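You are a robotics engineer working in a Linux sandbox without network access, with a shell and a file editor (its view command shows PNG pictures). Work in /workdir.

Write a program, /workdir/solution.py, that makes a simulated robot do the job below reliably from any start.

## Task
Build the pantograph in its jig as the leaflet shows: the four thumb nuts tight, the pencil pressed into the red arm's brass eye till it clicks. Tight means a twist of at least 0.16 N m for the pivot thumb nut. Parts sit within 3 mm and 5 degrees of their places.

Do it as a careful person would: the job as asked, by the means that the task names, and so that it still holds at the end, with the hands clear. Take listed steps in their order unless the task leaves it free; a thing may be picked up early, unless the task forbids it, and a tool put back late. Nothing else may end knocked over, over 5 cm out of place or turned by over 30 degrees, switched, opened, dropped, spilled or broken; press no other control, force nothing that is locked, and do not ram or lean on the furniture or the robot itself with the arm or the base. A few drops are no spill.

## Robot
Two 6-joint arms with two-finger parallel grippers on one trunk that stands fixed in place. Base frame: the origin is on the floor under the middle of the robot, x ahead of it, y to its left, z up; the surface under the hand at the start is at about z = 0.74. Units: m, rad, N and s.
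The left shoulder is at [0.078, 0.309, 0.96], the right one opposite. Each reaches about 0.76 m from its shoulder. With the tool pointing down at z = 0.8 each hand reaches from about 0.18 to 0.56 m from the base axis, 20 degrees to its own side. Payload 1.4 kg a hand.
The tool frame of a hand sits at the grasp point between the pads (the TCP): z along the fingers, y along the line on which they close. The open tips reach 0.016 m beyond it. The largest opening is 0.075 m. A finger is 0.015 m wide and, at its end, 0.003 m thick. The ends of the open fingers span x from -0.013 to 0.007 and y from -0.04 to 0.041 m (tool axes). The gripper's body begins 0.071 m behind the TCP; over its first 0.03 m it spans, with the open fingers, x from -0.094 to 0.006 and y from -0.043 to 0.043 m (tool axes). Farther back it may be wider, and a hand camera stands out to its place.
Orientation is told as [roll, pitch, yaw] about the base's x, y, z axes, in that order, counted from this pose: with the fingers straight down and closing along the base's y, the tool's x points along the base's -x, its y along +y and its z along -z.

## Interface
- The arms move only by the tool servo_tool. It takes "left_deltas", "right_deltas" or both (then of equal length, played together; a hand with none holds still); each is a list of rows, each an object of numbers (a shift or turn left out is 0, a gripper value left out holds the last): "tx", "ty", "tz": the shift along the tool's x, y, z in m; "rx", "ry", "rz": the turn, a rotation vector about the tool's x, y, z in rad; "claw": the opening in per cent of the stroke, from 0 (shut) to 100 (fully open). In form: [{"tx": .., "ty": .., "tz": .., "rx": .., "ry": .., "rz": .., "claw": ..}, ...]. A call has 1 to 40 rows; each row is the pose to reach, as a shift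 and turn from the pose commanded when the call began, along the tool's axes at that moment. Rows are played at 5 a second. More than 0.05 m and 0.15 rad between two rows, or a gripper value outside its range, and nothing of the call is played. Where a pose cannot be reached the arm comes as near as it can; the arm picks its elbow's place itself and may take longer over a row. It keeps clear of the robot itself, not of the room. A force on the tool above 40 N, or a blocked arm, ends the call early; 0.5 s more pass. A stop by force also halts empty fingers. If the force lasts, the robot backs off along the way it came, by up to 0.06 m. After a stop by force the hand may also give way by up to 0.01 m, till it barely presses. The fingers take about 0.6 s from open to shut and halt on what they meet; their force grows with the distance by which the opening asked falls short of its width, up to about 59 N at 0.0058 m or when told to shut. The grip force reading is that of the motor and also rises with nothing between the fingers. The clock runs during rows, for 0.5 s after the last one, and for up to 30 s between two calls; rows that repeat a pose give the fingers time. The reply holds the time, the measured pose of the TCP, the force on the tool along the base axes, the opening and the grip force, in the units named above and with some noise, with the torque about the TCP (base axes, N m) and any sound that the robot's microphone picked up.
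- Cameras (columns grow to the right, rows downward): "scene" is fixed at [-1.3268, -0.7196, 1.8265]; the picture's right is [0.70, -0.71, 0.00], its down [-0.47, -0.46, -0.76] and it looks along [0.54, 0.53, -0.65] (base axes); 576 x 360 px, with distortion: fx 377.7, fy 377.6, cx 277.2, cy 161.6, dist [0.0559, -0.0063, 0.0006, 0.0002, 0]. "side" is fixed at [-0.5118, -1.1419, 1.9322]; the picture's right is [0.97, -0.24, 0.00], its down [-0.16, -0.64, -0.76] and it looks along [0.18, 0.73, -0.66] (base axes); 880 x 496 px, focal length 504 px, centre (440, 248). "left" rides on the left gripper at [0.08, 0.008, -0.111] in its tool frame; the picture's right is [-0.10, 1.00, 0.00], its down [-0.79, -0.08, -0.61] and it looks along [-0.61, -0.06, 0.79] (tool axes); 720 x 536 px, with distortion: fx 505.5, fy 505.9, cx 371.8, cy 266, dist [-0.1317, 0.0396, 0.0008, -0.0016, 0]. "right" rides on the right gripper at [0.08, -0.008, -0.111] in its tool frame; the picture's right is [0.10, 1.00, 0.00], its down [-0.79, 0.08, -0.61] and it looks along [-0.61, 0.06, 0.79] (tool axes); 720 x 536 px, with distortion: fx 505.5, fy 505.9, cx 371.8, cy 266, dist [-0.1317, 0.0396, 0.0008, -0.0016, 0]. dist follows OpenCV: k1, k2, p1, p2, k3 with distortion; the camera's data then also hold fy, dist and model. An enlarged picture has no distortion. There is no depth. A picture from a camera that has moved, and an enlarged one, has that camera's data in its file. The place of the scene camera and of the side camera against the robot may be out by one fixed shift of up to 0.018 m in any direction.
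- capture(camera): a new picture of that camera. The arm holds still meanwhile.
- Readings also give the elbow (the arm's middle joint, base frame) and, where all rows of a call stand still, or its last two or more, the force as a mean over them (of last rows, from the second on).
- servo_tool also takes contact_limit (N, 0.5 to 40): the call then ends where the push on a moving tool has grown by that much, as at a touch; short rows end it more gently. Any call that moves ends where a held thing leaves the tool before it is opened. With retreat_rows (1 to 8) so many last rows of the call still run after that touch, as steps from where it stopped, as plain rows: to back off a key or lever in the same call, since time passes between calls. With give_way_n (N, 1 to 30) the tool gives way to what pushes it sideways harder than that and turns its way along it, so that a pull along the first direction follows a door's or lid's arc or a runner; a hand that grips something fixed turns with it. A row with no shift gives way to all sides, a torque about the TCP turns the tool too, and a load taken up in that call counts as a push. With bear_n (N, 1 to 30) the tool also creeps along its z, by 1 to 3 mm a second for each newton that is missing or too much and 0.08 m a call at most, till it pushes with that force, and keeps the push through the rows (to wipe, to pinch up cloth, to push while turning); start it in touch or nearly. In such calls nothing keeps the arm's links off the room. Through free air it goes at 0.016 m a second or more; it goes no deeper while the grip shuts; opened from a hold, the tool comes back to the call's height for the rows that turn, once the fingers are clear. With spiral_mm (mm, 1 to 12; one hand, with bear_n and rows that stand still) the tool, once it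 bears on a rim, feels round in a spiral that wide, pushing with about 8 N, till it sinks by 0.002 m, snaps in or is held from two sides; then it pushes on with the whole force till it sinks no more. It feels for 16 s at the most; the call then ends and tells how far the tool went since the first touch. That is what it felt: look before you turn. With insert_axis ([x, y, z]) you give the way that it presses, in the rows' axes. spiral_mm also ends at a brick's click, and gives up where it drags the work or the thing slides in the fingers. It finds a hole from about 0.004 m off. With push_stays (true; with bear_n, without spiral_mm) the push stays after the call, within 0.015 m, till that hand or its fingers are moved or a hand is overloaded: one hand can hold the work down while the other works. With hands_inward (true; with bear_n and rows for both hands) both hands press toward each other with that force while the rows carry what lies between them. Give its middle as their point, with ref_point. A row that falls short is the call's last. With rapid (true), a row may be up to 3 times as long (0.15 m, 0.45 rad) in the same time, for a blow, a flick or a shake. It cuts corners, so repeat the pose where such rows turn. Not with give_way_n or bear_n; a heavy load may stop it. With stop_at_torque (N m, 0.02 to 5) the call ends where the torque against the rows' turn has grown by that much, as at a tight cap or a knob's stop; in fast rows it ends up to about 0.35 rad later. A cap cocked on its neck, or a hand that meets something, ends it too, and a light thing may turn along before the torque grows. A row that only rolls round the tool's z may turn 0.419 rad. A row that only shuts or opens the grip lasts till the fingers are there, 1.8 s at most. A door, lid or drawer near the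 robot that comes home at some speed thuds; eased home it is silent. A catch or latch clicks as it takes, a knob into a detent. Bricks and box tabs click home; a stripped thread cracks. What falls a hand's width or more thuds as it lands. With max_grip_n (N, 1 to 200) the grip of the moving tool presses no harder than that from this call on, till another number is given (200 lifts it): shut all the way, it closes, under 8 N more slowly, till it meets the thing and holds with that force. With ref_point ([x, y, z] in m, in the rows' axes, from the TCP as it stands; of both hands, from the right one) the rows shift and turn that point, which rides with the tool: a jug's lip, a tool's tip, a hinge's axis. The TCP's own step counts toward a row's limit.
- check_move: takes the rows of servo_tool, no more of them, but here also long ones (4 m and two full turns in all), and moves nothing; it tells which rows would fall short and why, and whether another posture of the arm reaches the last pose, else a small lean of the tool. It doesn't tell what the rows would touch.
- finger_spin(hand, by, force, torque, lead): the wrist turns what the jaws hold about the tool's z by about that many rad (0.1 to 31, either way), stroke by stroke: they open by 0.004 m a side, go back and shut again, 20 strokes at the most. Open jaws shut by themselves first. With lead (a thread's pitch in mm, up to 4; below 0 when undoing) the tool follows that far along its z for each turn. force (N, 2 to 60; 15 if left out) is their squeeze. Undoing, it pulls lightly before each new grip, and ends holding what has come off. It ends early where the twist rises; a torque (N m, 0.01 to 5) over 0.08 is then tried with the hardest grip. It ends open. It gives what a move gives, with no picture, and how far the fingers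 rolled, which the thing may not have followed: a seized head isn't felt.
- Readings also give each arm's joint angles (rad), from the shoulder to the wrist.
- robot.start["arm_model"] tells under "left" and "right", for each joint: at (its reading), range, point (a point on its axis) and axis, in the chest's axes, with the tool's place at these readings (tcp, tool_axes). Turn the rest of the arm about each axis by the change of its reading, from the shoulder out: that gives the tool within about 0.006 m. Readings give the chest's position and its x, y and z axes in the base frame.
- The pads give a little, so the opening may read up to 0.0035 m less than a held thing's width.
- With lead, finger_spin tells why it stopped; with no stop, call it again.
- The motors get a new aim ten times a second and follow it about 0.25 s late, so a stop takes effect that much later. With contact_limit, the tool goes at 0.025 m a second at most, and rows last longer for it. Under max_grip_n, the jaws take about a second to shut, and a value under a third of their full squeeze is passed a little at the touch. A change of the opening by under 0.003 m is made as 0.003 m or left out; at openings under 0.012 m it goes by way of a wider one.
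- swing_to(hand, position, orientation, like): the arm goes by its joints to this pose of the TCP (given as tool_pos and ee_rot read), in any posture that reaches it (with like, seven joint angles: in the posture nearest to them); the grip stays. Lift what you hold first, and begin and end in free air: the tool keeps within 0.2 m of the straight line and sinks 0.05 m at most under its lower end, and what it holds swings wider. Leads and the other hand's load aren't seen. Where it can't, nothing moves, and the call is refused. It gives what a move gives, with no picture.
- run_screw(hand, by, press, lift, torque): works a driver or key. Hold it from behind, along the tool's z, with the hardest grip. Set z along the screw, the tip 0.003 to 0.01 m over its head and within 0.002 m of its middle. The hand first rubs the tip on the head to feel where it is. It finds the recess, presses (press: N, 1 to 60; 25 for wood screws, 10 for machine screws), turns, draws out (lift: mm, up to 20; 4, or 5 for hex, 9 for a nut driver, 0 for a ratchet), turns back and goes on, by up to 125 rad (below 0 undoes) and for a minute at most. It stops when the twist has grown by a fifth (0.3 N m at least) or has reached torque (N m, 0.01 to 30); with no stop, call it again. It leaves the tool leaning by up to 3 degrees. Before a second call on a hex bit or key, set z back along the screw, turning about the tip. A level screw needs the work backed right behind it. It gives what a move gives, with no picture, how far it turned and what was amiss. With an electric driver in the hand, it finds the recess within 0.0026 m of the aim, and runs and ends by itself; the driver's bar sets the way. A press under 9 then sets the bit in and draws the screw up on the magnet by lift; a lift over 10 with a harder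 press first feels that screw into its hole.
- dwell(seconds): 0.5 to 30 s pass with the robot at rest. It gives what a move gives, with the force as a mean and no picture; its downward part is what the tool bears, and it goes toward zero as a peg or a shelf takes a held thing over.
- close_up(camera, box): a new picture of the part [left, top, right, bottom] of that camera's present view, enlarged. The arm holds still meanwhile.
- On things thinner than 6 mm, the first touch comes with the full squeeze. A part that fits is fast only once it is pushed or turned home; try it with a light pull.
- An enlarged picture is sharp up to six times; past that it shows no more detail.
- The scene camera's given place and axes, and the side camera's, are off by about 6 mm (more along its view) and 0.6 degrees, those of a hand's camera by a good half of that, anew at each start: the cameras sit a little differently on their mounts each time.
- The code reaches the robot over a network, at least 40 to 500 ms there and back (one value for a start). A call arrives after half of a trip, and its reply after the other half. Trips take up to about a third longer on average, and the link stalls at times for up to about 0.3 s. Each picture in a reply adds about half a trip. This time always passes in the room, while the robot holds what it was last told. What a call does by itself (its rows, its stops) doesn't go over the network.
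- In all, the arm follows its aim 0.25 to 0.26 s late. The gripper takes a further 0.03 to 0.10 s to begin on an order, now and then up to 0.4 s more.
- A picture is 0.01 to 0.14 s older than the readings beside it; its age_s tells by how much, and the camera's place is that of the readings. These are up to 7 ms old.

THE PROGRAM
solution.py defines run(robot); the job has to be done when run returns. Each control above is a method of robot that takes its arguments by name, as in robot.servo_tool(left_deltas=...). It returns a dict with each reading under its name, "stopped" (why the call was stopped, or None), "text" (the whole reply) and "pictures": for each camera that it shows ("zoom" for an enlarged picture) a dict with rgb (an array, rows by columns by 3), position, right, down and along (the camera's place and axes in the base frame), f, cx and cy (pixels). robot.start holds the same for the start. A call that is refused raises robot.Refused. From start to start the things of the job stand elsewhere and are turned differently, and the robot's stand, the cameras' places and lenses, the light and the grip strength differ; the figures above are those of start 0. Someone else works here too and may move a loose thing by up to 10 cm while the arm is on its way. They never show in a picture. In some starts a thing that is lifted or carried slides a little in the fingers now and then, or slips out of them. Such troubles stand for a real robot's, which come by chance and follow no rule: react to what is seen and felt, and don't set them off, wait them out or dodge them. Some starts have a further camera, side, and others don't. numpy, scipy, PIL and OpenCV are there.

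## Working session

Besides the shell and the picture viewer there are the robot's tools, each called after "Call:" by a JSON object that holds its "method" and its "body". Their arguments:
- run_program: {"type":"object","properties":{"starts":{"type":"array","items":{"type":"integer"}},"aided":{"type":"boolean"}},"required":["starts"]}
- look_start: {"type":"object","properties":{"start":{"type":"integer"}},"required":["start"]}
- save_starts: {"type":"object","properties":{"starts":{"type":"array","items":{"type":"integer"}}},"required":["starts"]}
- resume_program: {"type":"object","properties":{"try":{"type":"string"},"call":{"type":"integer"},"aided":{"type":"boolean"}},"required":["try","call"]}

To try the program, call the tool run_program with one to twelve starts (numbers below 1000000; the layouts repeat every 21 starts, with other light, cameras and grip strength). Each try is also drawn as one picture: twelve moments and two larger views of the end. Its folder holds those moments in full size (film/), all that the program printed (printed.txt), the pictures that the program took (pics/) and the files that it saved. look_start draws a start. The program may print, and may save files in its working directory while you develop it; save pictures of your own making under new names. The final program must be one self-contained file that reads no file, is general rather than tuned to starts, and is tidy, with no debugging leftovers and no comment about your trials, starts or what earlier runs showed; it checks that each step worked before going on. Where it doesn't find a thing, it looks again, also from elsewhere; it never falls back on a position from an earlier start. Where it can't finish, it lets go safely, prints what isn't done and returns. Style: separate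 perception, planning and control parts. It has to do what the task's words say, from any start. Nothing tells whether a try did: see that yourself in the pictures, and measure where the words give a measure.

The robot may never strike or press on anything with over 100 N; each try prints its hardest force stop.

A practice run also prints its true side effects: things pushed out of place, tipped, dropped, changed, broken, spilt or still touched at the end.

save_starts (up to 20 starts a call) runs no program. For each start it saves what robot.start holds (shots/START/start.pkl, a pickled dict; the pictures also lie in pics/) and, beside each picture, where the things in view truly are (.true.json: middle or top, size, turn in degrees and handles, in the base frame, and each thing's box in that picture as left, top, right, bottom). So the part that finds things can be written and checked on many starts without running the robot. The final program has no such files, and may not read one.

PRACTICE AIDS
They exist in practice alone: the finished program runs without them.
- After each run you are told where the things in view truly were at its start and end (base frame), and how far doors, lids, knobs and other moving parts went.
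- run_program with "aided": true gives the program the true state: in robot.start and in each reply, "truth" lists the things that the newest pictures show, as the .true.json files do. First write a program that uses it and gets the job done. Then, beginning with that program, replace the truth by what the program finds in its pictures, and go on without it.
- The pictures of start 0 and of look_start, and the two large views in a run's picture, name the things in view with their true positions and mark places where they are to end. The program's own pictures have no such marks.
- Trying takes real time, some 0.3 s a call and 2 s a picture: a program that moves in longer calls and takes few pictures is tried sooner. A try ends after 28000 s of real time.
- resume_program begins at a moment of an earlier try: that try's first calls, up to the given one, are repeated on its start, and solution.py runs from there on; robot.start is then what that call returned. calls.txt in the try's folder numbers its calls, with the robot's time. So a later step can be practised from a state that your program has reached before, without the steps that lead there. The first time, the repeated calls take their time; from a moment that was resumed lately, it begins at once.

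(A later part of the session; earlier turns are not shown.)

```bash
cd /workdir; cat src/80_worker.py src/85_skills.py
```

```text
# ----------------------------------------------------------------------------
# Control: looking around, going about, and taking things
# ----------------------------------------------------------------------------

STOCK = {"pivot post": 3, "tracer post": 1, "anchor block": 1, "anchor arm": 1, "link arm": 2, "pencil arm": 1,
         "thumb nut": 4, "pencil in stand": 1, "post holder": 1}
LOOKOUTS = {"right": ((0.02, -0.34), (0.27, -0.36), (0.29, -0.1), (-0.03, -0.1)),
            "left": ((0.29, 0.03), (0.1, 0.34), (-0.03, 0.05))}
SMALL_KINDS = tuple(kind for kind in STOCK if kind not in BARS)
GRASP_WITHIN = np.array([0.0015, 0.0015, 0.0015, 0.03, 0.03, 0.03])


def kinds_like(kind):
    """The kinds that are looked for together with one."""
    return BARS if kind in BARS else SMALL_KINDS + ("pencil",) * (kind == "pencil")


def zoom_box(picture, point, scale):
    """The part of a whole picture that shows a point's surroundings at a given number of pixels per metre."""
    size = np.array([picture.width, picture.height])
    half = size / 2 * np.clip(picture.scale(point) / scale, 0.2, 1)
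    centre = np.clip(picture.project(point), half, size - half)
    return np.r_[centre - half, centre + half]


class Worker:
    def __init__(self, robot):
        self.arms = [Arm(robot, "right"), Arm(robot, "left")]
        self.scene = Scene()

    def look(self, arm):
        picture = self.scene.view(arm, arm.picture())
        self.scene.locate_hand(arm, picture)
        return picture

    def look_closely(self, arm, picture, point, scale):
        if scale < 1.3 * picture.scale(point):
            return picture
        return self.scene.view(arm, arm.picture(zoom_box(picture, point, scale)))

    def travel(self, arm, goal, opening=None):
        """Takes a hand to the goal's joint angles, with the other one out of the way."""
        for other in self.arms:
            if other is not arm and not other.parked:
                self.park(other)
        self.fly(arm, goal, opening)

    def fly(self, arm, goal, opening=None):
        if arm.parked or not arm.in_step:
            arm.synchronise()
        arm.parked = False
        route = [goal] if self.scene.jig is None or arm.calibration.last_fix is None else transit(
            arm, Terrain(self.scene, arm.held), goal, max(arm.opening, opening or 0))
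        arm.run(route, opening)

    def park(self, arm):
        self.fly(arm, arm.home)
        arm.parked = True

    def go_and_look(self, arm, point, distance=0.33, yaws=None, opening=STROKE, steepness=0.0):
        terrain = Terrain(self.scene, arm.held) if arm.calibration.last_fix else None
        goal = view_pose(arm, terrain, point, distance, yaws, steepness)
        if goal is None:
            return None
        self.travel(arm, goal, None if arm.held else opening)
        return self.look(arm)

    def calibrate(self, arm):
        """Finds the jig with an arm's camera, and the fingers in front of it."""
        side = -arm.chain.side
        spots = [(0.48, y * side, TABLE) for y in (0.08, 0.25, -0.06)] + [(0.36, 0.1 * side, TABLE), (0.6, 0.1 * side, TABLE)]
        if self.scene.jig is not None:
            spots.insert(0, apply(self.scene.jig, (RISE, 0.05 * side, 0)))
        for spot in spots:
            self.go_and_look(arm, np.array(spot), 0.38)
            if arm.calibration.last_fix:
                break
        else:
            raise Trouble(f"the {arm.name} camera does not find the jig")
        for turn in (0.5, -0.4, 0):
            pictures = []
            for opening, swing in ((STROKE, turn), (0, -turn)):
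                spot = apply(self.scene.jig, (0.05, 0.09 * side, 0))
                self.go_and_look(arm, spot, 0.27, [heading(spot - arm.chain.shoulder) + swing], opening)
                pictures.append((arm.last_picture, arm.opening))
            if locate_fingers(arm, pictures):
                return
        raise Trouble(f"the {arm.name} camera does not find the fingers")

    def survey(self, arms, kinds, enough):
        """Looks over the table, from other sides and with the fingers otherwise, till enough is found."""
        for round_, (turn, opening) in enumerate(((0, STROKE), (0.5, 0), (-0.5, STROKE))):
            for arm, (x, y) in ((arm, spot) for arm in arms for spot in LOOKOUTS[arm.name]):
                if round_ and enough():
                    return
                point = apply(self.scene.jig, (x, y, -JIG_THICKNESS))
                yaws = heading(point - arm.chain.shoulder) + turn + np.linspace(-0.3, 0.3, 3)
                picture = self.go_and_look(arm, point, yaws=yaws, opening=opening)
                if picture is not None:
                    self.scene.search(arm, picture, kinds)

    def prepare(self):
        for arm in self.arms:
            raised = shifted(arm.pose, Z * (1.04 - arm.pose[2, 3]))
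            arm.run([np.clip(arm.calibration.motors(raised), *JOINT_RANGE.T), arm.home])
            arm.parked = True
        for arm in self.arms[::-1]:
            self.calibrate(arm)
        self.survey(self.arms, STOCK, lambda: all(len(self.scene.loose(kind)) >= count for kind, count in STOCK.items()))

    def inspect(self, arm, thing, tool=None):
        """Searches a thing's neighbourhood from close by, from the side on which it is to be taken. Tells what it saw."""
        yaws = None if tool is None else heading(tool[:3, 1]) - np.pi / 2 + np.linspace(-0.3, 0.3, 5)
        distance = 0.3 if thing.kind in BARS else 0.21
        picture = (self.go_and_look(arm, thing.middle, distance, yaws, steepness=0.68)
                   or self.go_and_look(arm, thing.middle, distance, steepness=0.68))
        score, thing.score, seen = thing.score, 0, []
        if picture is not None:
            picture = self.look_closely(arm, picture, thing.middle, 500 / distance)
            seen = self.scene.search(arm, picture, kinds_like(thing.kind))
        if thing not in seen:
            thing.score = score
            self.scene.doubt(thing)
        return seen

    def seek(self, kinds, point, enough):
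        """Searches round a point from several sides, till enough is found."""
        arm = self.nearest_arm(point)
        for turn, distance in ((0, 0.33), (0.6, 0.28), (-0.6, 0.28)):
            if not enough():
                yaws = heading(point - arm.chain.shoulder) + turn + np.linspace(-0.2, 0.2, 3)
                picture = self.go_and_look(arm, point, distance, yaws)
                if picture is not None:
                    self.scene.search(arm, picture, kinds)

    def nearest_arm(self, point):
        return min(self.arms, key=lambda arm: norm(point - arm.chain.shoulder) + 0.05 * arm.parked)

    def examine(self, arm, thing):
        """Measures a loose thing between the open fingers."""
        picture = self.look(arm)
        if thing.kind not in BARS:
            picture = self.look_closely(arm, picture, thing.middle, 4300)
        fit = self.scene.measure(picture, self.scene.materials(arm, picture), thing)
        if fit and fit.support < 0.5:
            self.scene.doubt(thing)
            raise Trouble(f"the {thing.kind} is not where it was")
        if fit:
            thing.pose = fit.pose

    def take_hold(self, thing, move):
        arm, grasp = move.arm, move.grasp
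        opening, pad = grasp.width + FINGER_ROOM, apply(inv(grasp.tool), grasp.point)
        self.travel(arm, arm.calibration.motors(shifted(thing.pose @ grasp.tool, Z * HOVER)), opening)
        arm.move(shifted(thing.pose @ grasp.tool, Z * 0.022), 0.012)
        self.examine(arm, thing)
        target = thing.pose @ grasp.tool
        arm.settle(shifted(target, Z * 0.02), GRASP_WITHIN * (1.5, 1.5, 4, 1.5, 1.5, 1.5), pad)
        arm.run(arm.lowering(arm.poise(target, pad, GRASP_WITHIN, 0.006), pad))
        arm.grip(0)
        if arm.empty or not (grasp.rough or arm.spans(grasp.width)):
            raise Trouble(f"the fingers closed to {arm.opening:.4f} m on the {thing.kind}")
        slip = to_twist(inv(arm.pose @ pose(pad)) @ target @ pose(pad)) * (1, 0, 1, 0, 1, 0)
        arm.held, arm.grasp, arm.hold = thing, grasp, pose(pad) @ from_twist(slip) @ pose(-pad) @ inv(grasp.tool)
        arm.taken_at = thing.pose

    def pick(self, thing, move):
        self.take_hold(thing, move)
        tool = thing.pose @ move.grasp.tool
        if thing.kind == "pencil in stand":
            self.scene.things.append(Thing("pencil stand", thing.pose))
            thing.kind = "pencil"
            move.arm.move(shifted(tool, Z * 0.06), 0.005)
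        else:
            move.arm.move(shifted(tool, Z * HOVER), 0.012)

    def press(self, point, force=8):
        """Presses a point of the work down with the shut fingertips."""
        plan = plan_press(self.scene, self.arms, point)
        if plan is None:
            raise Trouble("no hand can press the work down")
        arm, tip = plan.arm, apply(inv(plan.tool), point)
        self.travel(arm, arm.calibration.motors(shifted(plan.tool, Z * HOVER)), 0)
        self.look(arm)
        route = arm.lowering(arm.poise(plan.tool, tip, GRASP_WITHIN, 0.01), tip)
        arm.run(route + route[-1:] * 4, forces=np.outer([0] * len(route) + [0.3, 0.7, 1, 1], -Z * force), point=tip)
        arm.move(shifted(arm.pose, Z * HOVER), 0.012)
        return arm

    def check_hold(self, arm):
        """Measures the hand against the jig, and the held thing against the hand."""
        if arm.empty:
            raise Trouble(f"the {arm.held.kind} slipped out of the fingers")
        picture = self.look(arm)
        if arm.grasp.rough:
            return
        data = arm.last_picture
        if arm.held.kind not in BARS:
            data = arm.picture(zoom_box(picture, apply(arm.held.pose, arm.held.shape.middle), 6000))
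        fit = locate_held(arm, data)
        if fit.support > 0.5:
            arm.hold = fit.pose

    def carry(self, arm, goal):
        """Brings the held thing over a goal, and measures how it is held."""
        self.travel(arm, arm.calibration.motors(shifted(goal, Z * 0.04) @ inv(arm.hold)))
        self.check_hold(arm)

    def let_go(self, arm):
        arm.held.pose, arm.held = arm.load, None
        arm.grip(arm.grasp.width + FINGER_ROOM)
        arm.move(shifted(arm.pose, Z * HOVER), 0.012)

    def lay_down(self, arm, goal):
        arm.work([(shifted(goal, Z * 0.008), 0 * Z, 4), (shifted(goal, -Z * 0.002), 0 * Z, 4)], arm.held.shape.middle)
# ----------------------------------------------------------------------------
# Control: fitting the parts
# ----------------------------------------------------------------------------

ASIDE = np.array([(0, 0), (0, 0), (2, 0), (-2, 0), (0, 1.3), (0, -1.3), (0, 0), (3.5, 0), (-3.5, 0),
                  (1.5, 1.3), (-1.5, -1.3), (1.5, -1.3), (-1.5, 1.3), (0, 0)]) / 1000
THREAD_LENGTH = 0.006
THREAD_PITCH = 0.001
MOST_TURNS = 10
TURNING_GRIP = 40
TIGHT = 0.22
HARDEST_PUSH = 31


def aside(arm):
    """Shifts to try round an aim; widest along the camera's line of sight, where it measures worst."""
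    ahead = unit((arm.pose @ arm.calibration.mount)[:3, 2] * (1, 1, 0))
    return ASIDE @ [ahead, np.cross(Z, ahead)]


class Fitter(Worker):
    def plug(self, arm, seat):
        """Dips one corner of a square peg into its socket, pushes it into the socket's corner, and rights it."""
        block, terrain = arm.held.shape.pieces[0], Terrain(self.scene, arm.held)
        inward = np.sign(apply(inv(seat), arm.chain.shoulder)[:2])
        for corner in 2 * ((1, 1), (-1, -1), (1, -1), (-1, 1)):
            low = block.centre + block.half * (*inward * corner, -1)
            toward = unit(seat[:3, :3] @ (*inward * corner, 0))
            depth = self.scene.jig[2, 3] - apply(seat, low)[2]
            tilted = turned(seat, np.cross(Z, toward) * 0.0012 / block.half[0], apply(seat, low))
            over = shifted(tilted, Z * (depth - 0.0013) - toward * 0.0033)
            if not (can_hold(arm, terrain, seat) and can_hold(arm, terrain, over)):
                continue
            arm.move(shifted(over, Z * 0.016) @ inv(arm.hold))
            self.check_hold(arm)
            drop = arm.poise(over, low, np.array([0.8, 0.8, 1, 30, 30, 10]) / 1000)
            arm.work([(None, -Z * 1.5, 2), (shifted(over, toward * 0.003), toward * 3.5 - Z * 1.5, 3), (None, toward * 3.5 - Z * 2, 2),
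                      (shifted(seat, Z * (depth - 0.006)), toward * 2 - Z * 3, 7), (seat, -Z * 5, 3)], low, drop + 0.001)
            if arm.load[2, 3] < seat[2, 3] + 0.002:
                return
            arm.move(shifted(arm.pose, Z * 0.022), 0.004)
        raise Trouble(f"the {arm.held.kind} does not go into its socket")

    def thread(self, arm, goal, studs):
        """Lowers the holes of an arm, or of a nut, over their studs."""
        is_nut = arm.held.kind == "thumb nut"
        tips = apply(self.scene.jig, [SEAT[stud] + Z * (SEATED + STUD_TOP) for stud in studs[-2:]])
        over = shifted(goal, Z * (tips[0, 2] - goal[2, 3]))
        holes = apply(inv(over), tips)
        within = np.array([0.5, 0.5, 1, 15, 15, 50 if is_nut else 6]) / 1000
        for shift in aside(arm) * (1 if is_nut else 0.7):
            arm.move(shifted(over, Z * 0.012) @ inv(arm.hold))
            self.check_hold(arm)
            drop = arm.poise(shifted(over, shift), holes.mean(0), within)
            arm.work([(None, -Z * 3, 3)] * is_nut, holes.mean(0), drop + 0.003)
            if not is_nut:
                arm.move(shifted(over, shift - Z * 0.011) @ inv(arm.hold), 0.003)
            if (apply(arm.load, holes) - tips)[:, 2].max() < (-0.004 if is_nut else -0.006):
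                break
            arm.move(shifted(arm.pose, Z * 0.022), 0.004)
        else:
            raise Trouble(f"the {arm.held.kind} does not go over its studs")
        if not is_nut:
            arm.work([(goal, 0 * Z, 5), (goal, -Z * 2, 2)], holes.mean(0))

    def tighten(self, nut, place):
        """Turns a nut down its thread, stroke by stroke, till its twist stops three strokes in a row."""
        middle = apply(place, Z * WHEEL)
        plan = plan_strokes(self.scene, self.arms, nut, middle)
        if plan is None:
            raise Trouble("no hand can turn the nut")
        arm, pad = plan.arm, pad_point(plan.lean, WHEEL_DEPTH)
        yaws = np.linspace(plan.first, plan.last, int((plan.first - plan.last) / 0.2) + 2)

        def tools(rise):
            return [pad_tool(middle + Z * rise, plan.lean, yaw, WHEEL_DEPTH) for yaw in yaws]

        def route(rise):
            return [arm.calibration.motors(tool) for tool in tools(rise)]

        self.travel(arm, route(HOVER)[-1], NUT_OPENING)
        for part in np.array_split(route(0.025)[::-1], 2):
            arm.run(part)
            self.look(arm)
        height, way_in, stops = nut.pose[2, 3] - place[2, 3], [], 0
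        for turns in np.arange(0, MOST_TURNS, (plan.first - plan.last) / (2 * np.pi)):
            rise = max(height - turns * THREAD_PITCH, 0.0015)
            arm.run(way_in + [route(rise + k)[0] for k in (0.004, 0.002, 0)], NUT_OPENING, fingers_first=True, rapid=True)
            self.straddle(arm, tools(rise)[0], pad)
            stroke = route(rise)
            stops = stops + 1 if self.twist(arm, stroke[1:], pad) else 0
            if arm.opening < NUT_WIDTH / 2:
                self.scene.doubt(nut)
            if not arm.spans(NUT_WIDTH):
                raise Trouble(f"the fingers closed to {arm.opening:.4f} m on the nut")
            if stops == 3:
                arm.grip(NUT_OPENING)
                arm.move(shifted(arm.pose, Z * HOVER), 0.012)
                return arm
            way_in = route(rise + 0.004)[np.linalg.norm(stroke - arm.q, axis=1).argmin():0:-1]
        raise Trouble("the nut does not come tight")

    @staticmethod
    def straddle(arm, tool, pad):
        """Settles the open fingers beside a nut, and comes anew from above if one of them has caught on it."""
        within = GRASP_WITHIN * (1.7, 1.7, 1.5, 2, 2, 4)
        for _ in range(3):
            if arm.miss(tool, pad)[2] > -0.008 and arm.settle(tool, within, pad, tries=4) < 2.5:
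                return
            arm.move(shifted(arm.pose, Z * 0.015), 0.005)
            arm.run(arm.lowering(arm.poise(tool, pad, within, 0.015), pad))
        raise Trouble("the fingers do not get round the nut")

    @staticmethod
    def twist(arm, stroke, pad):
        """Grips and turns, pressing lightly. Tells whether the twist of a tight nut ended the stroke."""
        try:
            arm.run(stroke, 0, [-2 * Z] * len(stroke), pad, fingers_first=True, rapid=True,
                    max_grip_n=TURNING_GRIP, stop_at_torque=TIGHT)
        except Stop as stop:
            if "torque" not in str(stop):
                raise
            return True
        return False

    def enter_eye(self, arm, goal):
        """Puts the pencil's tip through the red arm's eye, and lowers it onto its collar."""
        eye = shifted(goal, Z * COLLAR)
        for shift in aside(arm):
            arm.move(shifted(eye, Z * 0.012) @ inv(arm.hold))
            self.check_hold(arm)
            drop = arm.poise(shifted(eye, 1.5 * shift), 0 * Z, np.array([0.8, 0.8, 1, 20, 20, 80]) / 1000)
            arm.work([(None, -Z, 2)], 0 * Z, drop + 0.006)
            if arm.load[2, 3] < eye[2, 3] - 0.005:
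                arm.move(shifted(goal, Z * 0.003) @ inv(arm.hold), 0.004)
                if arm.load[2, 3] < goal[2, 3] + 0.012:
                    return
            arm.move(shifted(eye, Z * 0.012) @ inv(arm.hold), 0.004)
        raise Trouble("the pencil does not go into the eye")

    def press_home(self, arm, goal):
        """Presses the pencil ever harder till it clicks, and lets go of it. Tells whether it clicked."""
        arm.clicked = False
        for force in range(8, 52, 4):
            arm.work([(goal, -Z * (force - 4), 1), (goal, -Z * force, 3)], 0 * Z)
            if arm.clicked or arm.push > HARDEST_PUSH:
                break
        arm.work([(None, -Z * 2, 1)], 0 * Z)
        self.let_go(arm)
        return arm.clicked
```

```bash
cd /workdir; cat src/90_job.py src/20_things.py
```

```text
# ----------------------------------------------------------------------------
# The job: the leaflet's steps, each one checked, and what is done when one goes wrong
# ----------------------------------------------------------------------------

MOST_FAILURES = 10
SEATED_WITHIN = 0.002


def kinds_for(step):
    return ("pencil in stand", "pencil") if step.kind == "pencil" else (step.kind,)


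class Job(Fitter):
    def __init__(self, robot):
        super().__init__(robot)
        self.setbacks = (Trouble, robot.Refused)
        self.ready, self.done, self.failures = False, set(), Counter()
        self.last_place = None

    def choose(self, step):
        """The loose part that is best taken for a step, and its first move, if it can be grasped."""
        def enough():
            return self.scene.loose(*kinds_for(step))

        if not enough() and self.last_place is not None:
            self.seek(kinds_like(step.kind), self.last_place, enough)
        if not enough():
            self.survey(self.arms, kinds_like(step.kind), enough)
        if not enough():
            raise Trouble(f"no {step.kind} is found")
        options = [(thing, plan_move(self.scene, self.arms, thing, self.scene.jig @ step.place)) for thing in enough()]
        thing, move = min(options, key=lambda option: (option[1].cost if option[1] else 2 * AWKWARD) - 12 * min(option[0].score, 0.7))
        if thing.kind not in BARS and (move is None or move.strain > AWKWARD):
            pinch = plan_pinch(self.scene, self.arms, thing)
            if pinch and (move is None or pinch.strain < move.strain):
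                move = pinch
        return thing, move

    def find(self, step):
        """Chooses a part, and makes sure by a close look that it lies where it is thought to."""
        checked = []
        for _ in range(8):
            thing, move = self.choose(step)
            self.last_place = thing.middle
            if thing in checked:
                return thing, move
            if move:
                checked += [thing] + self.inspect(move.arm, thing, thing.pose @ move.grasp.tool)
            else:
                checked += [thing] + self.inspect(self.nearest_arm(thing.middle), thing)
        raise Trouble(f"no {step.kind} is found")

    def fetch(self, step):
        """Brings a part over its place, by way of the jig where it has to be taken anew."""
        for _ in range(6):
            thing, move = self.find(step)
            if move is None:
                self.scene.doubt(thing)
                break
            self.pick(thing, move)
            if move.goal is None:
                self.set_down(move.arm)
                continue
            self.carry(move.arm, move.goal)
            if move.final:
                return move
            self.lay_down(move.arm, move.goal)
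            self.let_go(move.arm)
        raise Trouble(f"the {step.kind} cannot be brought to its place")

    def height_in_place(self, arm, thing, step):
        """How far a thing stands above its place, or None if it is not seen there from any of three sides."""
        place = nearest_alike(thing.kind, self.scene.jig @ step.place, thing.pose)
        middle = apply(place, thing.shape.middle)
        for turn in (None, 0.4, -0.4):
            if turn is None:
                picture = self.look(arm)
            else:
                yaws = heading(middle - arm.chain.shoulder) + turn + np.linspace(-0.2, 0.2, 3)
                picture = self.go_and_look(arm, middle, 0.3 if thing.kind in BARS else 0.2, yaws)
            if picture is None:
                continue
            if thing.kind not in BARS:
                picture = self.look_closely(arm, picture, middle, 4300)
            fit = self.scene.measure_seated(picture, thing, place)
            off = apply(fit.pose, thing.shape.middle) - middle
            if fit.support > 0.55 and fit.count > 20 and norm(off[:2]) < 0.003:
                thing.pose = shifted(place, Z * off[2])
                return off[2]
        return None

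    def confirm(self, arm, thing, step):
        """Makes sure by sight that a thing sits in its place. An arm that hangs on its studs is pressed down."""
        height = self.height_in_place(arm, thing, step)
        if thing.kind in BARS and height is not None and height > SEATED_WITHIN:
            for stud in step.studs:
                spot = apply(inv(thing.pose), apply(self.scene.jig, SEAT[stud]))[0]
                arm = self.press(apply(thing.pose, (spot - np.copysign(0.03, spot), 0, ARM_THICKNESS)))
            height = self.height_in_place(arm, thing, step)
        if height is None or height > SEATED_WITHIN + 0.001:
            thing.seat = None
            raise Trouble(f"the {thing.kind} does not sit in its place")
        thing.pose, thing.seat = shifted(thing.pose, -Z * height), step.name

    def perform(self, step):
        {"pencil": self.fit_pencil, "thumb nut": self.fit_nut, "joint": self.bed_down}.get(step.kind, self.fit_part)(step)
        self.done.add(step.name)

    def place(self, step):
        """Puts a part in its place, unless it is there already. Tells the part, and a hand that is near it."""
        thing = self.scene.seated(step.name)
        if thing:
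            return thing, self.nearest_arm(thing.middle)
        move = self.fetch(step)
        thing = move.arm.held
        if step.studs:
            self.thread(move.arm, move.goal, step.studs)
        else:
            self.plug(move.arm, move.goal)
        thing.seat = step.name
        self.let_go(move.arm)
        return thing, move.arm

    def fit_part(self, step):
        thing, arm = self.place(step)
        self.confirm(arm, thing, step)

    def fit_nut(self, step):
        """A nut is lifted again only if it is seen perched on the stud's tip, as it may have caught the thread."""
        nut, arm = self.place(step)
        height = self.height_in_place(arm, nut, step)
        if height is None:
            self.scene.doubt(nut)
        elif height > THREAD_LENGTH + 0.0035:
            nut.seat = None
            raise Trouble("the nut is not on its stud")
        arm = self.tighten(nut, self.scene.jig @ step.place)
        if not self.is_down(arm, nut, step) and not self.is_down(self.press_nut(nut), nut, step):
            raise Trouble("the nut is not down on the arms")

    def is_down(self, arm, nut, step):
        height = self.height_in_place(arm, nut, step)
        return height is not None and height < SEATED_WITHIN + 0.0005

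    def press_nut(self, nut):
        return self.press(apply(nut.pose, Z * NUT_HEIGHT))

    def fit_pencil(self, step):
        """A pencil that already stands in the eye is not lifted again, as the whole frame might come with it."""
        pencil = self.scene.seated(step.name)
        if pencil:
            move = plan_move(self.scene, self.arms, pencil, pencil.pose)
            if move is None:
                raise Trouble("no hand can press the pencil")
            self.take_hold(pencil, move)
        else:
            move = self.fetch(step)
            pencil = move.arm.held
            self.enter_eye(move.arm, move.goal)
        pencil.seat = step.name
        if not self.press_home(move.arm, move.goal):
            self.confirm(move.arm, pencil, step)
            raise Trouble("the pencil does not click in")

    def bed_down(self, step):
        """The pencil's push levers the frame up, so each joint is pressed back into its socket."""
        nut_step = next(other for other in NUT_STEPS if other.studs == step.studs)
        nut = self.scene.seated(nut_step.name)
        if not self.is_down(self.press_nut(nut), nut, nut_step):
            raise Trouble("the joint does not go down in its socket")

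    def regroup(self, step):
        """After a setback: gets the hands empty and clear, and finds what has fallen."""
        for arm in self.arms:
            if arm.parked:
                continue
            arm.troubles.append(arm.pose)
            if arm.held is None:
                arm.move(shifted(arm.pose, Z * HOVER), 0.012, opening=arm.opening + FINGER_ROOM, fingers_first=True)
            elif arm.held.seat:
                self.let_go(arm)
            elif arm.empty:
                self.recover_fallen(arm, step)
            else:
                self.set_down(arm)

    def recover_fallen(self, arm, step):
        thing, arm.held = arm.held, None
        self.scene.things.remove(thing)
        self.last_place = thing.middle * (1, 1, 0) + Z * TABLE
        arm.move(shifted(arm.pose, Z * 0.03), opening=STROKE)
        near = norm(apply(self.scene.jig @ step.place, thing.shape.middle) - apply(thing.pose, thing.shape.middle)) < 0.06
        if near and self.height_in_place(arm, thing, step) is not None:
            thing.seat = step.name
            self.scene.things.append(thing)
            return
        count = len(self.scene.loose(thing.kind))
        self.seek(kinds_like(thing.kind), self.last_place, lambda: len(self.scene.loose(thing.kind)) > count)

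    def set_down(self, arm):
        arm.move(shifted(arm.pose, Z * 0.03), 0.008)
        goal = plan_set_down(self.scene, arm)
        if goal is None:
            goal = arm.taken_at
        self.carry(arm, goal)
        self.lay_down(arm, goal)
        self.let_go(arm)

    def next_step(self):
        """The step of the leaflet's first unfinished picture that has failed least."""
        for group in LEAFLET:
            steps = [step for step in group if step.name not in self.done]
            if steps:
                return min(steps, key=lambda step: self.failures[step.name] // 2)
        return None

    def build(self):
        upset = None
        while (step := self.next_step()) and self.failures[step.name] < MOST_FAILURES:
            try:
                if upset:
                    self.regroup(upset)
                    upset = None
                if not self.ready:
                    self.prepare()
                    self.ready = True
                self.perform(step)
            except self.setbacks as setback:
                print(f"{step.name}: {setback}")
                self.failures[step.name] += 1
                upset = step

    def withdraw(self):
        for arm in self.arms:
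            for action in (self.set_down, self.park) if arm.held else (self.park,):
                try:
                    action(arm)
                except self.setbacks as setback:
                    print(f"withdrawing the {arm.name} arm: {setback}")


def run(robot):
    job = Job(robot)
    job.build()
    job.withdraw()
    undone = [step.name for group in LEAFLET for step in group if step.name not in job.done]
    print("Not done: " + ", ".join(undone) if undone else "The pantograph is built.")
# ----------------------------------------------------------------------------
# The things of the job. The jig's frame lies on its top, in the tracer post's socket.
# A part's frame lies in the middle of its underside.
# ----------------------------------------------------------------------------

TABLE = 0.74
JIG_THICKNESS = 0.02
PITCH = 0.14
RISE = PITCH * np.sin(np.radians(50))
SEAT = {"tracer": np.array([0, 0, 0.0]), "left": np.array([RISE, 0.09, 0]),
        "right": np.array([RISE, -0.09, 0]), "far": np.array([2 * RISE, 0, 0]),
        "anchor": np.array([0, 0.18, 0]), "pencil": np.array([0, -0.18, 0])}
POST_SEATS = ("far", "left", "right", "tracer")
BOARD = np.array([[RISE - 0.135, -0.215, 0], [RISE + 0.135, -0.215, 0],
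                  [RISE + 0.135, 0.215, 0], [RISE - 0.135, 0.215, 0]])
SCREWS = np.array([[-0.01475, 0.09, 0], [-0.01475, -0.09, 0], [RISE + 0.12, 0.2, 0], [RISE + 0.12, -0.2, 0]])
PROP = pose((0.040, -0.146, 0), rz(np.radians(40)))
WORK_AREA = np.array([[-0.12, -0.56], [0.48, 0.54]])
CLUTTER_HEIGHT = 0.22

SHOULDER = 0.030
STUD_TOP = 0.054
ARM_THICKNESS = 0.006
NUT_HEIGHT = 0.014
NUT_WIDTH = 0.026
WHEEL = 0.009
REST_TOP = TABLE + 0.016


def stud(top, chamfer, tip):
    return (Round("steel", SHOULDER, top - chamfer, 0.00295, ends=(False, False)),
            Round("steel", top - chamfer, top, 0.00295, tip, ends=(False, True)))


def bar(stuff, holes, eye=()):
    """An arm with holes at the given pitches from its middle, and perhaps the two rims of an eye."""
    rims = [(hole, 0.0033) for hole in holes] + [(1, radius) for radius in eye]
    return Shape(Block(stuff, -2 * PITCH * holes[0] + 0.024, 0.018, 0, ARM_THICKNESS),
                 *(Mark((PITCH * hole, 0, ARM_THICKNESS), radius) for hole, radius in rims))


COLLAR = 0.041
PENCIL = (Round("gold", COLLAR, 0.056, 0.008, creases=True), Round("gold", 0.015, COLLAR, 0.00375, ends=(False, False)),
          Round("gold", 0.056, 0.081, 0.00375, ends=(False, True), creases=True),
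          Round("wood", 0, 0.015, 0.0003, 0.00375, creases=True))
SHAPES = {
    "pivot post": Shape(Block("black", 0.0177, 0.0177, 0.008, SHOULDER, DARK, 0.0008),
                        Round("white", 0.002, 0.008, 0.0042, 0.005, ends=(False, False)),
                        Round("white", 0, 0.002, 0.002, 0.0042, ends=(False, False)), *stud(STUD_TOP, 0.0012, 0.0018)),
    "tracer post": Shape(Block("gold", 0.0177, 0.0177, 0.008, SHOULDER, ANY, 0.0008),
                         Round("steel", 0, 0.008, 0.0001, 0.0042, ends=(False, False)), *stud(STUD_TOP, 0.0012, 0.0018)),
    "anchor block": Shape(Block("teal", 0.032, 0.032, 0, SHOULDER, ANY, 0.0008, creases=True), *stud(0.046, 0.002, 0.0016)),
    "thumb nut": Shape(Round("white", 0.0045, NUT_HEIGHT, 0.0128, ends=(True, False)),
                       Round("white", 0, 0.0045, 0.008, ends=(True, False)),
                       Mark(Z * NUT_HEIGHT, 0.01225), Mark(Z * NUT_HEIGHT, 0.0039), roughness=0.00025),
    "anchor arm": bar("yellow", (-1, 0, 1)),
    "link arm": bar("blue", (-0.5, 0.5)),
    "pencil arm": bar("red", (-1, 0), eye=(0.004, 0.0085)),
    "pencil": Shape(*PENCIL),
    "pencil in stand": Shape(*PENCIL, Block("brown", 0.044, 0.044, -0.003, 0.041)),
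    "pencil stand": Shape(Block("brown", 0.044, 0.044, -0.003, 0.041)),
    "post holder": Shape(Block("brown", 0.1, 0.13, 0, 0.018)),
    "board": Shape(Block("wood", 0.27, 0.43, -JIG_THICKNESS, 0)),
    "rail": Shape(Block("brown", 0.016, 0.06, -0.008, 0)),
    "prop": Shape(Block("brown", 0.024, 0.03, 0, 0.02, DARK)),
}
BARS = ("anchor arm", "link arm", "pencil arm")
POSTS = ("pivot post", "tracer post")


SEATED = -0.016
LOWER, UPPER, TOP = SEATED + SHOULDER + ARM_THICKNESS * np.arange(3)
Step = namedtuple("Step", "name kind place studs")


def bar_step(name, kind, height, *studs, end=None):
    first, last = SEAT[end or studs[0]], SEAT[studs[-1]]
    return Step(name, kind, pose((first + last) / 2 + Z * height, rz(heading(first - last))), studs)


NUT_STEPS = [Step(seat + " nut", "thumb nut", pose(SEAT[seat] + Z * TOP), (seat,)) for seat in POST_SEATS]
LEAFLET = (
    [Step(seat, "pivot post", pose(SEAT[seat] + Z * SEATED), ()) for seat in ("far", "left", "right")],
    [Step(seat, kind, pose(SEAT[seat] + Z * SEATED), ()) for seat, kind in (("anchor", "anchor block"), ("tracer", "tracer post"))],
    [bar_step("yellow arm", "anchor arm", LOWER, "anchor", "left", "far"),
     bar_step("lower link", "link arm", LOWER, "tracer", "right")],
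    [bar_step("red arm", "pencil arm", UPPER, "right", "far", end="pencil"),
     bar_step("upper link", "link arm", UPPER, "tracer", "left")],
    NUT_STEPS,
    [Step("pencil", "pencil", pose(SEAT["pencil"] + Z * (TOP - COLLAR)), ())],
    [Step(step.studs[0] + " joint", "joint", step.place, step.studs) for step in NUT_STEPS])
```

```bash
cd /workdir; cat src/60_terrain.py src/62_grasps.py src/64_planner.py
```

```text
# ----------------------------------------------------------------------------
# Planning: the room that the hand has over the table
# ----------------------------------------------------------------------------

MARGINS = (0.001, 0.003, 0.006, 0.012, 0.02)


FINGER_SKINS = [skin(solid, spacing) for solid, spacing in zip(FINGER_SOLIDS[1], (0.004, 0.009))]
BODY_SKIN = np.vstack([skin(PALM, 0.013), skin(WRIST, 0.025), skin(CAMERA_BODY, 0.009)])


def hand_points(opening):
    """Points on the fingertips, and on the rest of the hand."""
    tips, roots = (np.vstack([(points + Y * opening / 2) * (1, side, 1) for side in (-1, 1)]) for points in FINGER_SKINS)
    return tips, np.vstack([roots, BODY_SKIN])


class Terrain:
    """The height of all that stands on the table, also widened by each of the margins."""
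    CELL = 0.002
    ORIGIN = np.array([-0.35, -0.75])
    SIZE = (500, 850)

    def __init__(self, scene, without=None):
        self.to_jig = inv(scene.jig)
        self.height = np.full(self.SIZE, TABLE, np.float32)
        self.height[:, int((WORK_AREA[1, 1] - self.ORIGIN[1]) / self.CELL):] = TABLE + CLUTTER_HEIGHT
        paper = cv2.resize(scene.paper().astype(np.uint8), self.SIZE[::-1], interpolation=cv2.INTER_NEAREST)
        self.height = np.maximum(self.height, TABLE + np.minimum(cv2.distanceTransform(paper, cv2.DIST_L2, 3) * 0.006, 0.3))
        for solid in scene.fixtures() + [s for thing in scene.things if thing is not without for s in thing.solids]:
            outline = cv2.convexHull((self.cells(solid.corners)[:, ::-1] * 8).round().astype(np.int32))
            mask = cv2.fillConvexPoly(np.zeros(self.SIZE, np.uint8), outline, 1, shift=3) > 0
            self.height[mask] = np.maximum(self.height[mask], solid.corners[:, 2].max())
        self.widened = np.stack([cv2.dilate(self.height, cv2.getStructuringElement(
            cv2.MORPH_ELLIPSE, (2 * int(margin / self.CELL) + 1,) * 2)).ravel() for margin in MARGINS], 1)

    def cells(self, points):
        return (points @ self.to_jig[:2, :3].T + self.to_jig[:2, 3] - self.ORIGIN) / self.CELL

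    def over(self, points):
        """How high points are over the terrain, for each margin."""
        cells = np.clip(self.cells(points) + 0.5, 0, np.subtract(self.SIZE, 1)).astype(int)
        return points[..., 2:] - self.widened[cells[..., 0] * self.SIZE[1] + cells[..., 1]]

    def rested(self, shape, T):
        """T, raised out of what it lies on."""
        points = apply(T, shape.skin)
        sunk = -self.over(points[points[:, 2] < points[:, 2].min() + 0.002])[:, 0]
        return shifted(T, Z * sunk[sunk < 0.006].max(initial=0))

    def crowding(self, tools, opening):
        """The cost of the hand's nearness to things at many poses; infinite where it would touch."""
        tips, body = hand_points(opening)
        costs = []
        for batch in np.array_split(tools, len(tools) // 200 + 1):
            tip_room, body_room = (self.over(np.einsum("nab,pb->npa", batch[:, :3, :3], points) + batch[:, None, :3, 3]).min(1)
                                   for points in (tips, body))
            costs.append((tip_room[:, :4] < (0.0005, 0.001, 0.0015, 0.002)) @ (1e6, 1.5, 0.6, 0.2)
                         + (body_room[:, 1:] < (0.002, 0.005, 0.008, 0.012)) @ (1e6, 2.0, 0.6, 0.2))
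        costs = np.concatenate(costs)
        return np.where(costs < 1e5, costs, np.inf)

# ----------------------------------------------------------------------------
# Planning: how each part may be held
# ----------------------------------------------------------------------------

Grasp = namedtuple("Grasp", "tool point width round cost rough", defaults=[False])
TIP_OUTLINE = np.array([(7.3, 12.8), (-7, 15), (-31, -16), (7.5, -16)]) / 1000
WHEEL_DEPTH = 0.005
LEANS = np.radians([-42, -32, -20, -10, 0, 10, 20, 28, 35, 41, 46, 50, 54, 58, 62, 65, 68, 71])


def pad_point(lean, depth):
    """The middle of a leaning pad, at a given height over its lowest corner."""
    height = TIP_OUTLINE @ (np.sin(lean), np.cos(lean))
    height = height.max() - height - depth
    ends = [a + (b - a) * p / (p - q) for a, b, p, q in zip(TIP_OUTLINE, np.roll(TIP_OUTLINE, 1, 0), height, np.roll(height, 1))
            if p * q < 0]
    tip = TIP_OUTLINE[:2].mean(0)
    x, z = np.mean([tip + (end - tip) * min(1, 0.02 / norm(end - tip)) for end in ends], 0)
    return np.array([x, 0, z])


def grasps_at(point, width, depth, is_round, yaws=(0,), cost=0.0, lying=0):
    """Grasps at a point of a part, for all leans. lying is 1 or -1 for the two ways along a part on its side."""
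    point = np.array(point, float)
    found = []
    for yaw, lean in itertools.product(yaws, LEANS):
        R = tool_turn(yaw, lean + lying * np.pi / 2)
        found.append(Grasp(pose(point - R @ pad_point(lean, depth), R), point, width, is_round, cost))
    return found


def pad_tool(point, lean, yaw, depth):
    """The tool's pose with the middle of its pads at a point, and their lowest corner a given depth under it."""
    R = tool_turn(yaw, lean)
    return pose(point - R @ pad_point(lean, depth), R)


def pinches(points, tips):
    """For places of the TCP, how the pads would close on points; all is in the tool's axes.

    Tells the middle and the width of what they catch, and how far off they may be and still find it about as wide.
    """
    planes = ConvexHull(TIP_OUTLINE).equations
    outside = (points[:, ::2] @ planes[:, :2].T + planes[:, 2] - (tips[:, ::2] @ planes[:, :2].T)[:, None]).max(2)
    widest, *cores = (np.array([np.where(outside < edge, side * points[:, 1], -9).max(1) for side in (1, -1)])
                      for edge in (0.002, -0.002, -0.003, -0.004, -0.005))
    leeway = sum((core > -9).all(0) & (widest - core < 0.003).all(0) for core in cores)
    return (widest[0] - widest[1]) / 2, widest.sum(0), leeway


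@functools.cache
def grasps_of(kind):
    quarter = np.arange(6) * np.pi / 12
    if kind in POSTS:
        return (grasps_at(Z * 0.045, 0.006, 0.009, True, quarter, 0.6) + grasps_at(Z * 0.026, 0.018, 0.005, False)
                + sum((grasps_at(Z * 0.046, 0.006, 0.006, True, cost=2, lying=way)
                       + grasps_at(Z * 0.025, 0.018, 0.005, False, cost=0.2, lying=way)
                       + grasps_at(Z * 0.019, 0.018, 0.005, False, lying=way) for way in (-1, 1)), []))
    if kind == "anchor block":
        return (grasps_at(Z * 0.04, 0.006, 0.007, True, quarter, 1) + grasps_at(Z * 0.026, 0.032, 0.005, False)
                + sum((grasps_at(Z * 0.039, 0.006, 0.006, True, cost=2, lying=way)
                       + grasps_at(Z * 0.025, 0.032, 0.005, False, lying=way) for way in (-1, 1)), []))
    if kind == "thumb nut":
        return grasps_at(Z * WHEEL, NUT_WIDTH, WHEEL_DEPTH, True)
    if kind in BARS:
        # The camera should look steeply down on one hole, a little behind the fingers.
        offsets = {-0.028: 0, -0.04: 0.4, 0.02: 4} if kind == "link arm" else {0.03: 0, 0.042: 0.2, -0.098: 2.5, -0.035: 4}
        return sum((grasps_at((way * x, 0, z), 0.018, depth, False, (np.arccos(way),), cost + shallow)
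                    for way in (1, -1) for x, cost in offsets.items()
                    for z, depth, shallow in ((0.003, 0.006, 0), (0.004, 0.003, 1.5))), [])
    return (grasps_at(Z * 0.067, 0.008, 0.008, True)
            + sum((grasps_at(Z * 0.066, 0.008, 0.004, True, cost=0.5, lying=way)
                   + grasps_at(Z * 0.047, 0.016, 0.005, True, lying=way) for way in (-1, 1)), []))


@functools.cache
def symmetries_of(kind):
    """The turns about its own axis that leave a part as it is."""
    count = 1 if kind in BARS else 4 if kind in POSTS + ("anchor block",) else 24
    return np.array([pose(R=rz(2 * np.pi * k / count)) for k in range(count)])


def nearest_alike(kind, T, other):
    """Of the poses in which a part looks as at T, the nearest to another."""
    alike = T @ symmetries_of(kind)
    return alike[np.einsum("nab,ab->n", alike[:, :3, :3], other[:3, :3]).argmax()]

# ----------------------------------------------------------------------------
# Planning: which hand takes a part, how, and by which way
# ----------------------------------------------------------------------------

Move = namedtuple("Move", "cost strain arm grasp goal final")
Strokes = namedtuple("Strokes", "cost arm lean first last")
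Press = namedtuple("Press", "cost arm tool")
HOVER = 0.045
CRUISE = TABLE + 0.095
FINGER_ROOM = 0.012
NUT_OPENING = NUT_WIDTH + 0.02
PRESS_DEPTH = 0.001
AWKWARD = 9


def posture_cost(arm, tools):
    """How awkward tool poses are for an arm: more where it has had trouble, and infinite out of its reach."""
    q = arm.calibration.motors(tools)
    room = joint_room(q)
    lean = np.arccos(np.clip(-tools[:, 2, 2], -1, 1))
    cost = 0.8 * lean ** 2 + 0.15 * q[:, 5] ** 2 + 2 * np.clip(1 - room / 0.12, 0, 1) + np.clip(1.2 - q[:, 2], 0, 1) ** 2 * 2
    cost[room <= 0] = np.inf
    for T in arm.troubles:
        alike = np.einsum("nab,ab->n", tools[:, :3, :3], T[:3, :3]) > 1 + 2 * np.cos(0.3)
        cost += 2 * (alike & (np.linalg.norm(tools[:, :3, 3] - T[:3, 3], axis=1) < 0.06))
    rearmost = (tools[:, 0, :3] @ HAND_OUTLINE.T).min(1) + tools[:, 0, 3] - arm.chain.shoulder[0]
    for k in np.flatnonzero((room > 0) & (rearmost < 0.18)):
        gap = arm.chain.body_room(q[k])
        cost[k] += np.interp(gap, (0.012, 0.035), (3, 0)) if gap > 0.012 else np.inf
    return cost


def hand_costs(arm, terrain, tools, opening):
    costs = posture_cost(arm, tools)
    reached = np.isfinite(costs)
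    if reached.any():
        costs[reached] += terrain.crowding(tools[reached], opening)
    return costs


def holding_costs(arm, terrain, kind, poses):
    """The cost of each grasp on a part at each pose, at its best symmetry, and that symmetry."""
    grasps, symmetries = grasps_of(kind), symmetries_of(kind)
    tools = np.array(poses)[:, None, None] @ symmetries @ np.array([grasp.tool for grasp in grasps])[:, None]
    costs = np.full(tools.shape[:3], np.inf)
    fit = (abs(tools[..., 2, 1]) < 0.2) & (tools[..., 2, 2] < -0.3)
    raised = tools[fit].copy()
    raised[:, 2, 3] += HOVER
    costs[fit] = posture_cost(arm, tools[fit]) + 0.3 * posture_cost(arm, raised)
    widths = np.array([grasp.width for grasp in grasps])[:, None]
    for width in np.unique(widths):
        chosen = np.isfinite(costs) & (widths == width)
        if chosen.any():
            costs[chosen] += terrain.crowding(tools[chosen], width + FINGER_ROOM)
    return costs.min(2), costs.argmin(2)


def relay_poses(scene, terrain, kind, attitude=None):
    """Places on the jig, or on the arms that lie in it, where a part can be put down to be taken anew."""
    shape, poses = SHAPES[kind], []
    if kind in BARS:
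        turns, spots = [rz(np.pi + a) for a in np.radians([-40, -20, 0, 12, 24, 36])], (0.07, 0.107, 0.14)
        spots = itertools.product(spots, np.arange(-0.12, 0.121, 0.015))
    else:
        if attitude is None and kind in POSTS + ("pencil",):
            attitude = ry(np.pi / 2)
        turns = [np.eye(3)] if attitude is None else [rz(a) @ attitude for a in np.arange(12) * np.pi / 6]
        spots = itertools.product((0.025, 0.107, 0.19), (-0.15, -0.075, 0, 0.075, 0.15))
    for (x, y), R in itertools.product(spots, turns):
        T = scene.jig @ pose(np.array([x, y, 0]) - R @ shape.middle * (1, 1, 0), R)
        points = apply(T, shape.skin)
        points[:, 2] -= points[:, 2].min()
        rise = -terrain.over(points * (1, 1, 0))
        floor = rise[:, 3].max()
        bearing = points[rise[:, 0] > floor - 0.0015]
        if kind in BARS:
            along = (bearing - apply(T, shape.middle)) @ T[:3, 0]
            steady = len(along) and min(along.max(), -along.min()) > 0.035 and floor < TABLE + SHOULDER + ARM_THICKNESS + 0.002
        else:
            sockets = np.linalg.norm(points[:, None, :2] - apply(scene.jig, list(SEAT.values()))[:, :2], axis=2)
            steady = len(bearing) == len(points) and sockets.min() > 0.025 and floor < scene.jig[2, 3] + 0.002
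        if steady:
            poses.append(shifted(T, Z * (floor - apply(T, shape.corners)[:, 2].min())))
    return poses


def plan_move(scene, arms, thing, goal):
    """The first move of the cheapest way to bring a thing to its goal, with up to two relays, or None."""
    terrain, kind = Terrain(scene, thing), thing.kind.removesuffix(" in stand")
    grasps, symmetries = grasps_of(kind), symmetries_of(kind)
    base = np.array([2 + grasp.cost for grasp in grasps])
    for relays in (False, True):
        poses = [terrain.rested(thing.shape, thing.pose), goal] + (relay_poses(scene, terrain, kind) if relays else [])
        costs, turns = map(np.array, zip(*(holding_costs(arm, terrain, kind, poses) for arm in arms)))
        left = np.where(np.arange(len(poses)) == 1, 0, np.inf)
        for _ in range(2):
            onward = (costs + left[:, None]).min(1)
            left = np.minimum(left, (costs + onward[:, None] + base + 1).min((0, 2)))
            left[0] = np.inf
        total = costs[:, :1] + costs + left[:, None] + base
        a, p, g = np.unravel_index(total.argmin(), total.shape)
        if total[a, p, g] < (np.inf if relays else 8):
            first, second = symmetries[turns[a, 0, g]], symmetries[turns[a, p, g]]
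            grasp = grasps[g]._replace(tool=first @ grasps[g].tool, point=apply(first, grasps[g].point))
            return Move(total[a, p, g], costs[a, 0, g], arms[a], grasp, poses[p] @ second @ inv(first), p == 1)
        if np.isinf(costs[:, 0]).all():
            break
    return None


def plan_set_down(scene, arm):
    """Where the held thing is best put down just as it is held, or None."""
    terrain = Terrain(scene, arm.held)
    poses = relay_poses(scene, terrain, arm.held.kind, arm.load[:3, :3])
    costs = hand_costs(arm, terrain, np.array(poses) @ inv(arm.hold), arm.grasp.width + FINGER_ROOM) if poses else [np.inf]
    return poses[np.argmin(costs)] if np.isfinite(min(costs)) else None


def plan_pinch(scene, arms, thing):
    """A rough pinch of any part of a thing that is hard to grasp, to bring it onto the jig, or None."""
    terrain, options = Terrain(scene, thing), []
    start = terrain.rested(thing.shape, thing.pose)
    for arm, yaw, lean, spin in itertools.product(arms, np.linspace(-0.9, 0.9, 13), np.radians([20, 35, *range(44, 72, 3)]),
                                                  (0, -0.4, 0.4, -0.75, 0.75)):
        R = tool_turn(heading(thing.middle - arm.chain.shoulder) + yaw, lean) @ rz(spin)
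        points = apply(start, thing.shape.fine_skin) @ R
        tips = np.unique(np.round(points * (1, 0, 1) / 0.002), axis=0) * 0.002 + (0, points[:, 1].mean(), -0.011)
        tools = np.tile(pose(R=R), (len(tips), 1, 1))
        tools[:, :3, 3] = tips @ R.T
        reached = joint_room(arm.calibration.motors(tools)) > 0
        if not reached.any():
            continue
        tips, tools = tips[reached], tools[reached]
        tips[:, 1], widths, leeway = pinches(points, tips)
        tools[:, :3, 3] = tips @ R.T
        widths = np.ceil(widths / 0.004) * 0.004
        for width in np.unique(widths[(leeway > 0) & (widths < STROKE - FINGER_ROOM)]):
            chosen = (leeway > 0) & (widths == width)
            costs = hand_costs(arm, terrain, tools[chosen], width + FINGER_ROOM) + 6 / leeway[chosen] + 3 * abs(spin) + 20 * width
            tool = inv(start) @ tools[chosen][costs.argmin()]
            grasp = Grasp(tool, apply(tool, Z * 0.011), width, False, 0, True)
            options.append(Move(AWKWARD + costs.min(), costs.min(), arm, grasp, None, False))
    return min((option for option in options if np.isfinite(option.cost)), key=lambda option: option.cost, default=None)


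def can_hold(arm, terrain, T):
    """Whether the hand has room and reach to hold its load at T, give or take a little."""
    return np.isfinite(hand_costs(arm, terrain, (shifted(T, Z * 0.003) @ inv(arm.hold))[None], arm.opening)[0])


def plan_press(scene, arms, point):
    """How the shut fingertips are best set on a point, or None."""
    terrain, options = Terrain(scene), []
    for arm in arms:
        tools = np.array([pad_tool(point + Z * 0.004, lean, heading(point - arm.chain.shoulder) + yaw, PRESS_DEPTH)
                          for yaw in np.linspace(-1.2, 1.2, 9) for lean in LEANS[3:13]])
        costs = hand_costs(arm, terrain, tools, 0) + arm.parked
        options.append(Press(costs.min(), arm, shifted(tools[costs.argmin()], -Z * 0.004)))
    return min((option for option in options if np.isfinite(option.cost)), key=lambda option: option.cost, default=None)


def plan_strokes(scene, arms, nut, middle):
    """The arm, the lean and the yaws between which a nut on its stud is best turned, or None."""
    terrain, yaws, options = Terrain(scene, nut), np.arange(2.6, -2.6, -0.05), []
    for arm, lean in itertools.product(arms, LEANS[LEANS > -0.2]):
        tools = np.array([pad_tool(middle, lean, yaw, WHEEL_DEPTH) for yaw in yaws])
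        costs = hand_costs(arm, terrain, tools, NUT_OPENING)
        for count in (4, 6, 8, 10, 13, 16, 20, 25, 30, 36, 44, 52, 60):
            windows = np.lib.stride_tricks.sliding_window_view(costs, count + 1)
            totals = 0.5 * (windows.max(1) + windows.mean(1)) + 90 / count
            best = totals.argmin()
            options.append(Strokes(totals[best], arm, lean, yaws[best], yaws[best + count]))
    best = min(options, key=lambda option: option.cost)
    return best if np.isfinite(best.cost) else None


def transit(arm, terrain, goal, opening):
    """A route to the goal's joint angles on which the hand and its load pass over everything."""
    points = np.vstack(hand_points(opening) + ((apply(arm.hold, arm.held.shape.skin),) if arm.held else ()))
    speed = arm.chain.jacobian((arm.q + goal) / 2) @ (goal - arm.q)
    count = int(max(norm(speed[:3]) / 0.03, norm(speed[3:]) / 0.1, abs(goal - arm.q).max() / 0.12)) + 1
    route = np.linspace(arm.q, goal, count + 1)
    tools = np.array([arm.calibration.tool(q, 0) for q in route])
    room = np.array([terrain.over(apply(T, points))[:, -1].min() for T in tools])
    if count > 1:
        lowest = np.array([apply(T, points)[:, 2].min() for T in tools])
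        under_way = np.linalg.norm(tools[:, None, :2, 3] - tools[[0, -1], :2, 3], axis=2).min(1) > 0.05
        lift = np.clip(np.maximum(0.025 - room, (CRUISE - lowest) * under_way), 0, 0.3)
        lift = np.max(lift[:, None] - 0.015 * abs(np.arange(count + 1) - np.arange(count + 1)[:, None]), 0)
        route = [q if rise <= 0 else np.clip(arm.calibration.motors(shifted(T, Z * rise)), *JOINT_RANGE.T)
                 for q, T, rise in zip(route, tools, lift)]
    return list(route) + [goal]


def view_pose(arm, terrain, point, distance, yaws=None, steepness=0.0):
    """Joint angles from which the hand's camera looks down on a point, or None.

    It stays farther off where it has to, or where its line of sight would fall less steeply than wanted.
    """
    mount = arm.calibration.mount
    sight = unit(mount[:3, :3] @ (0, -0.2, 1))
    yaws = heading(point - arm.chain.shoulder) + np.linspace(-1.2, 1.2, 9) if yaws is None else yaws
    turns = [tool_turn(yaw, lean) for yaw in yaws for lean in np.linspace(-0.3, 1, 14)]
    steps = (0, 0.04, 0.08, 0.12, 0.16, 0.2)
    tools = np.array([pose(point - R @ (mount[:3, 3] + sight * (distance + farther)), R) for farther in steps for R in turns])
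    fall = -tools[:, 2, :3] @ sight
    costs = 40 * np.repeat(steps, len(turns)) - 1.5 * fall + 40 * np.maximum(steepness - fall, 0)
    if terrain:
        costs += hand_costs(arm, terrain, tools, STROKE)
    else:
        costs += np.where(tools[:, 2, 3] > TABLE + 0.16, posture_cost(arm, tools), np.inf)
    return arm.calibration.motors(tools[costs.argmin()]) if np.isfinite(costs.min()) else None
```

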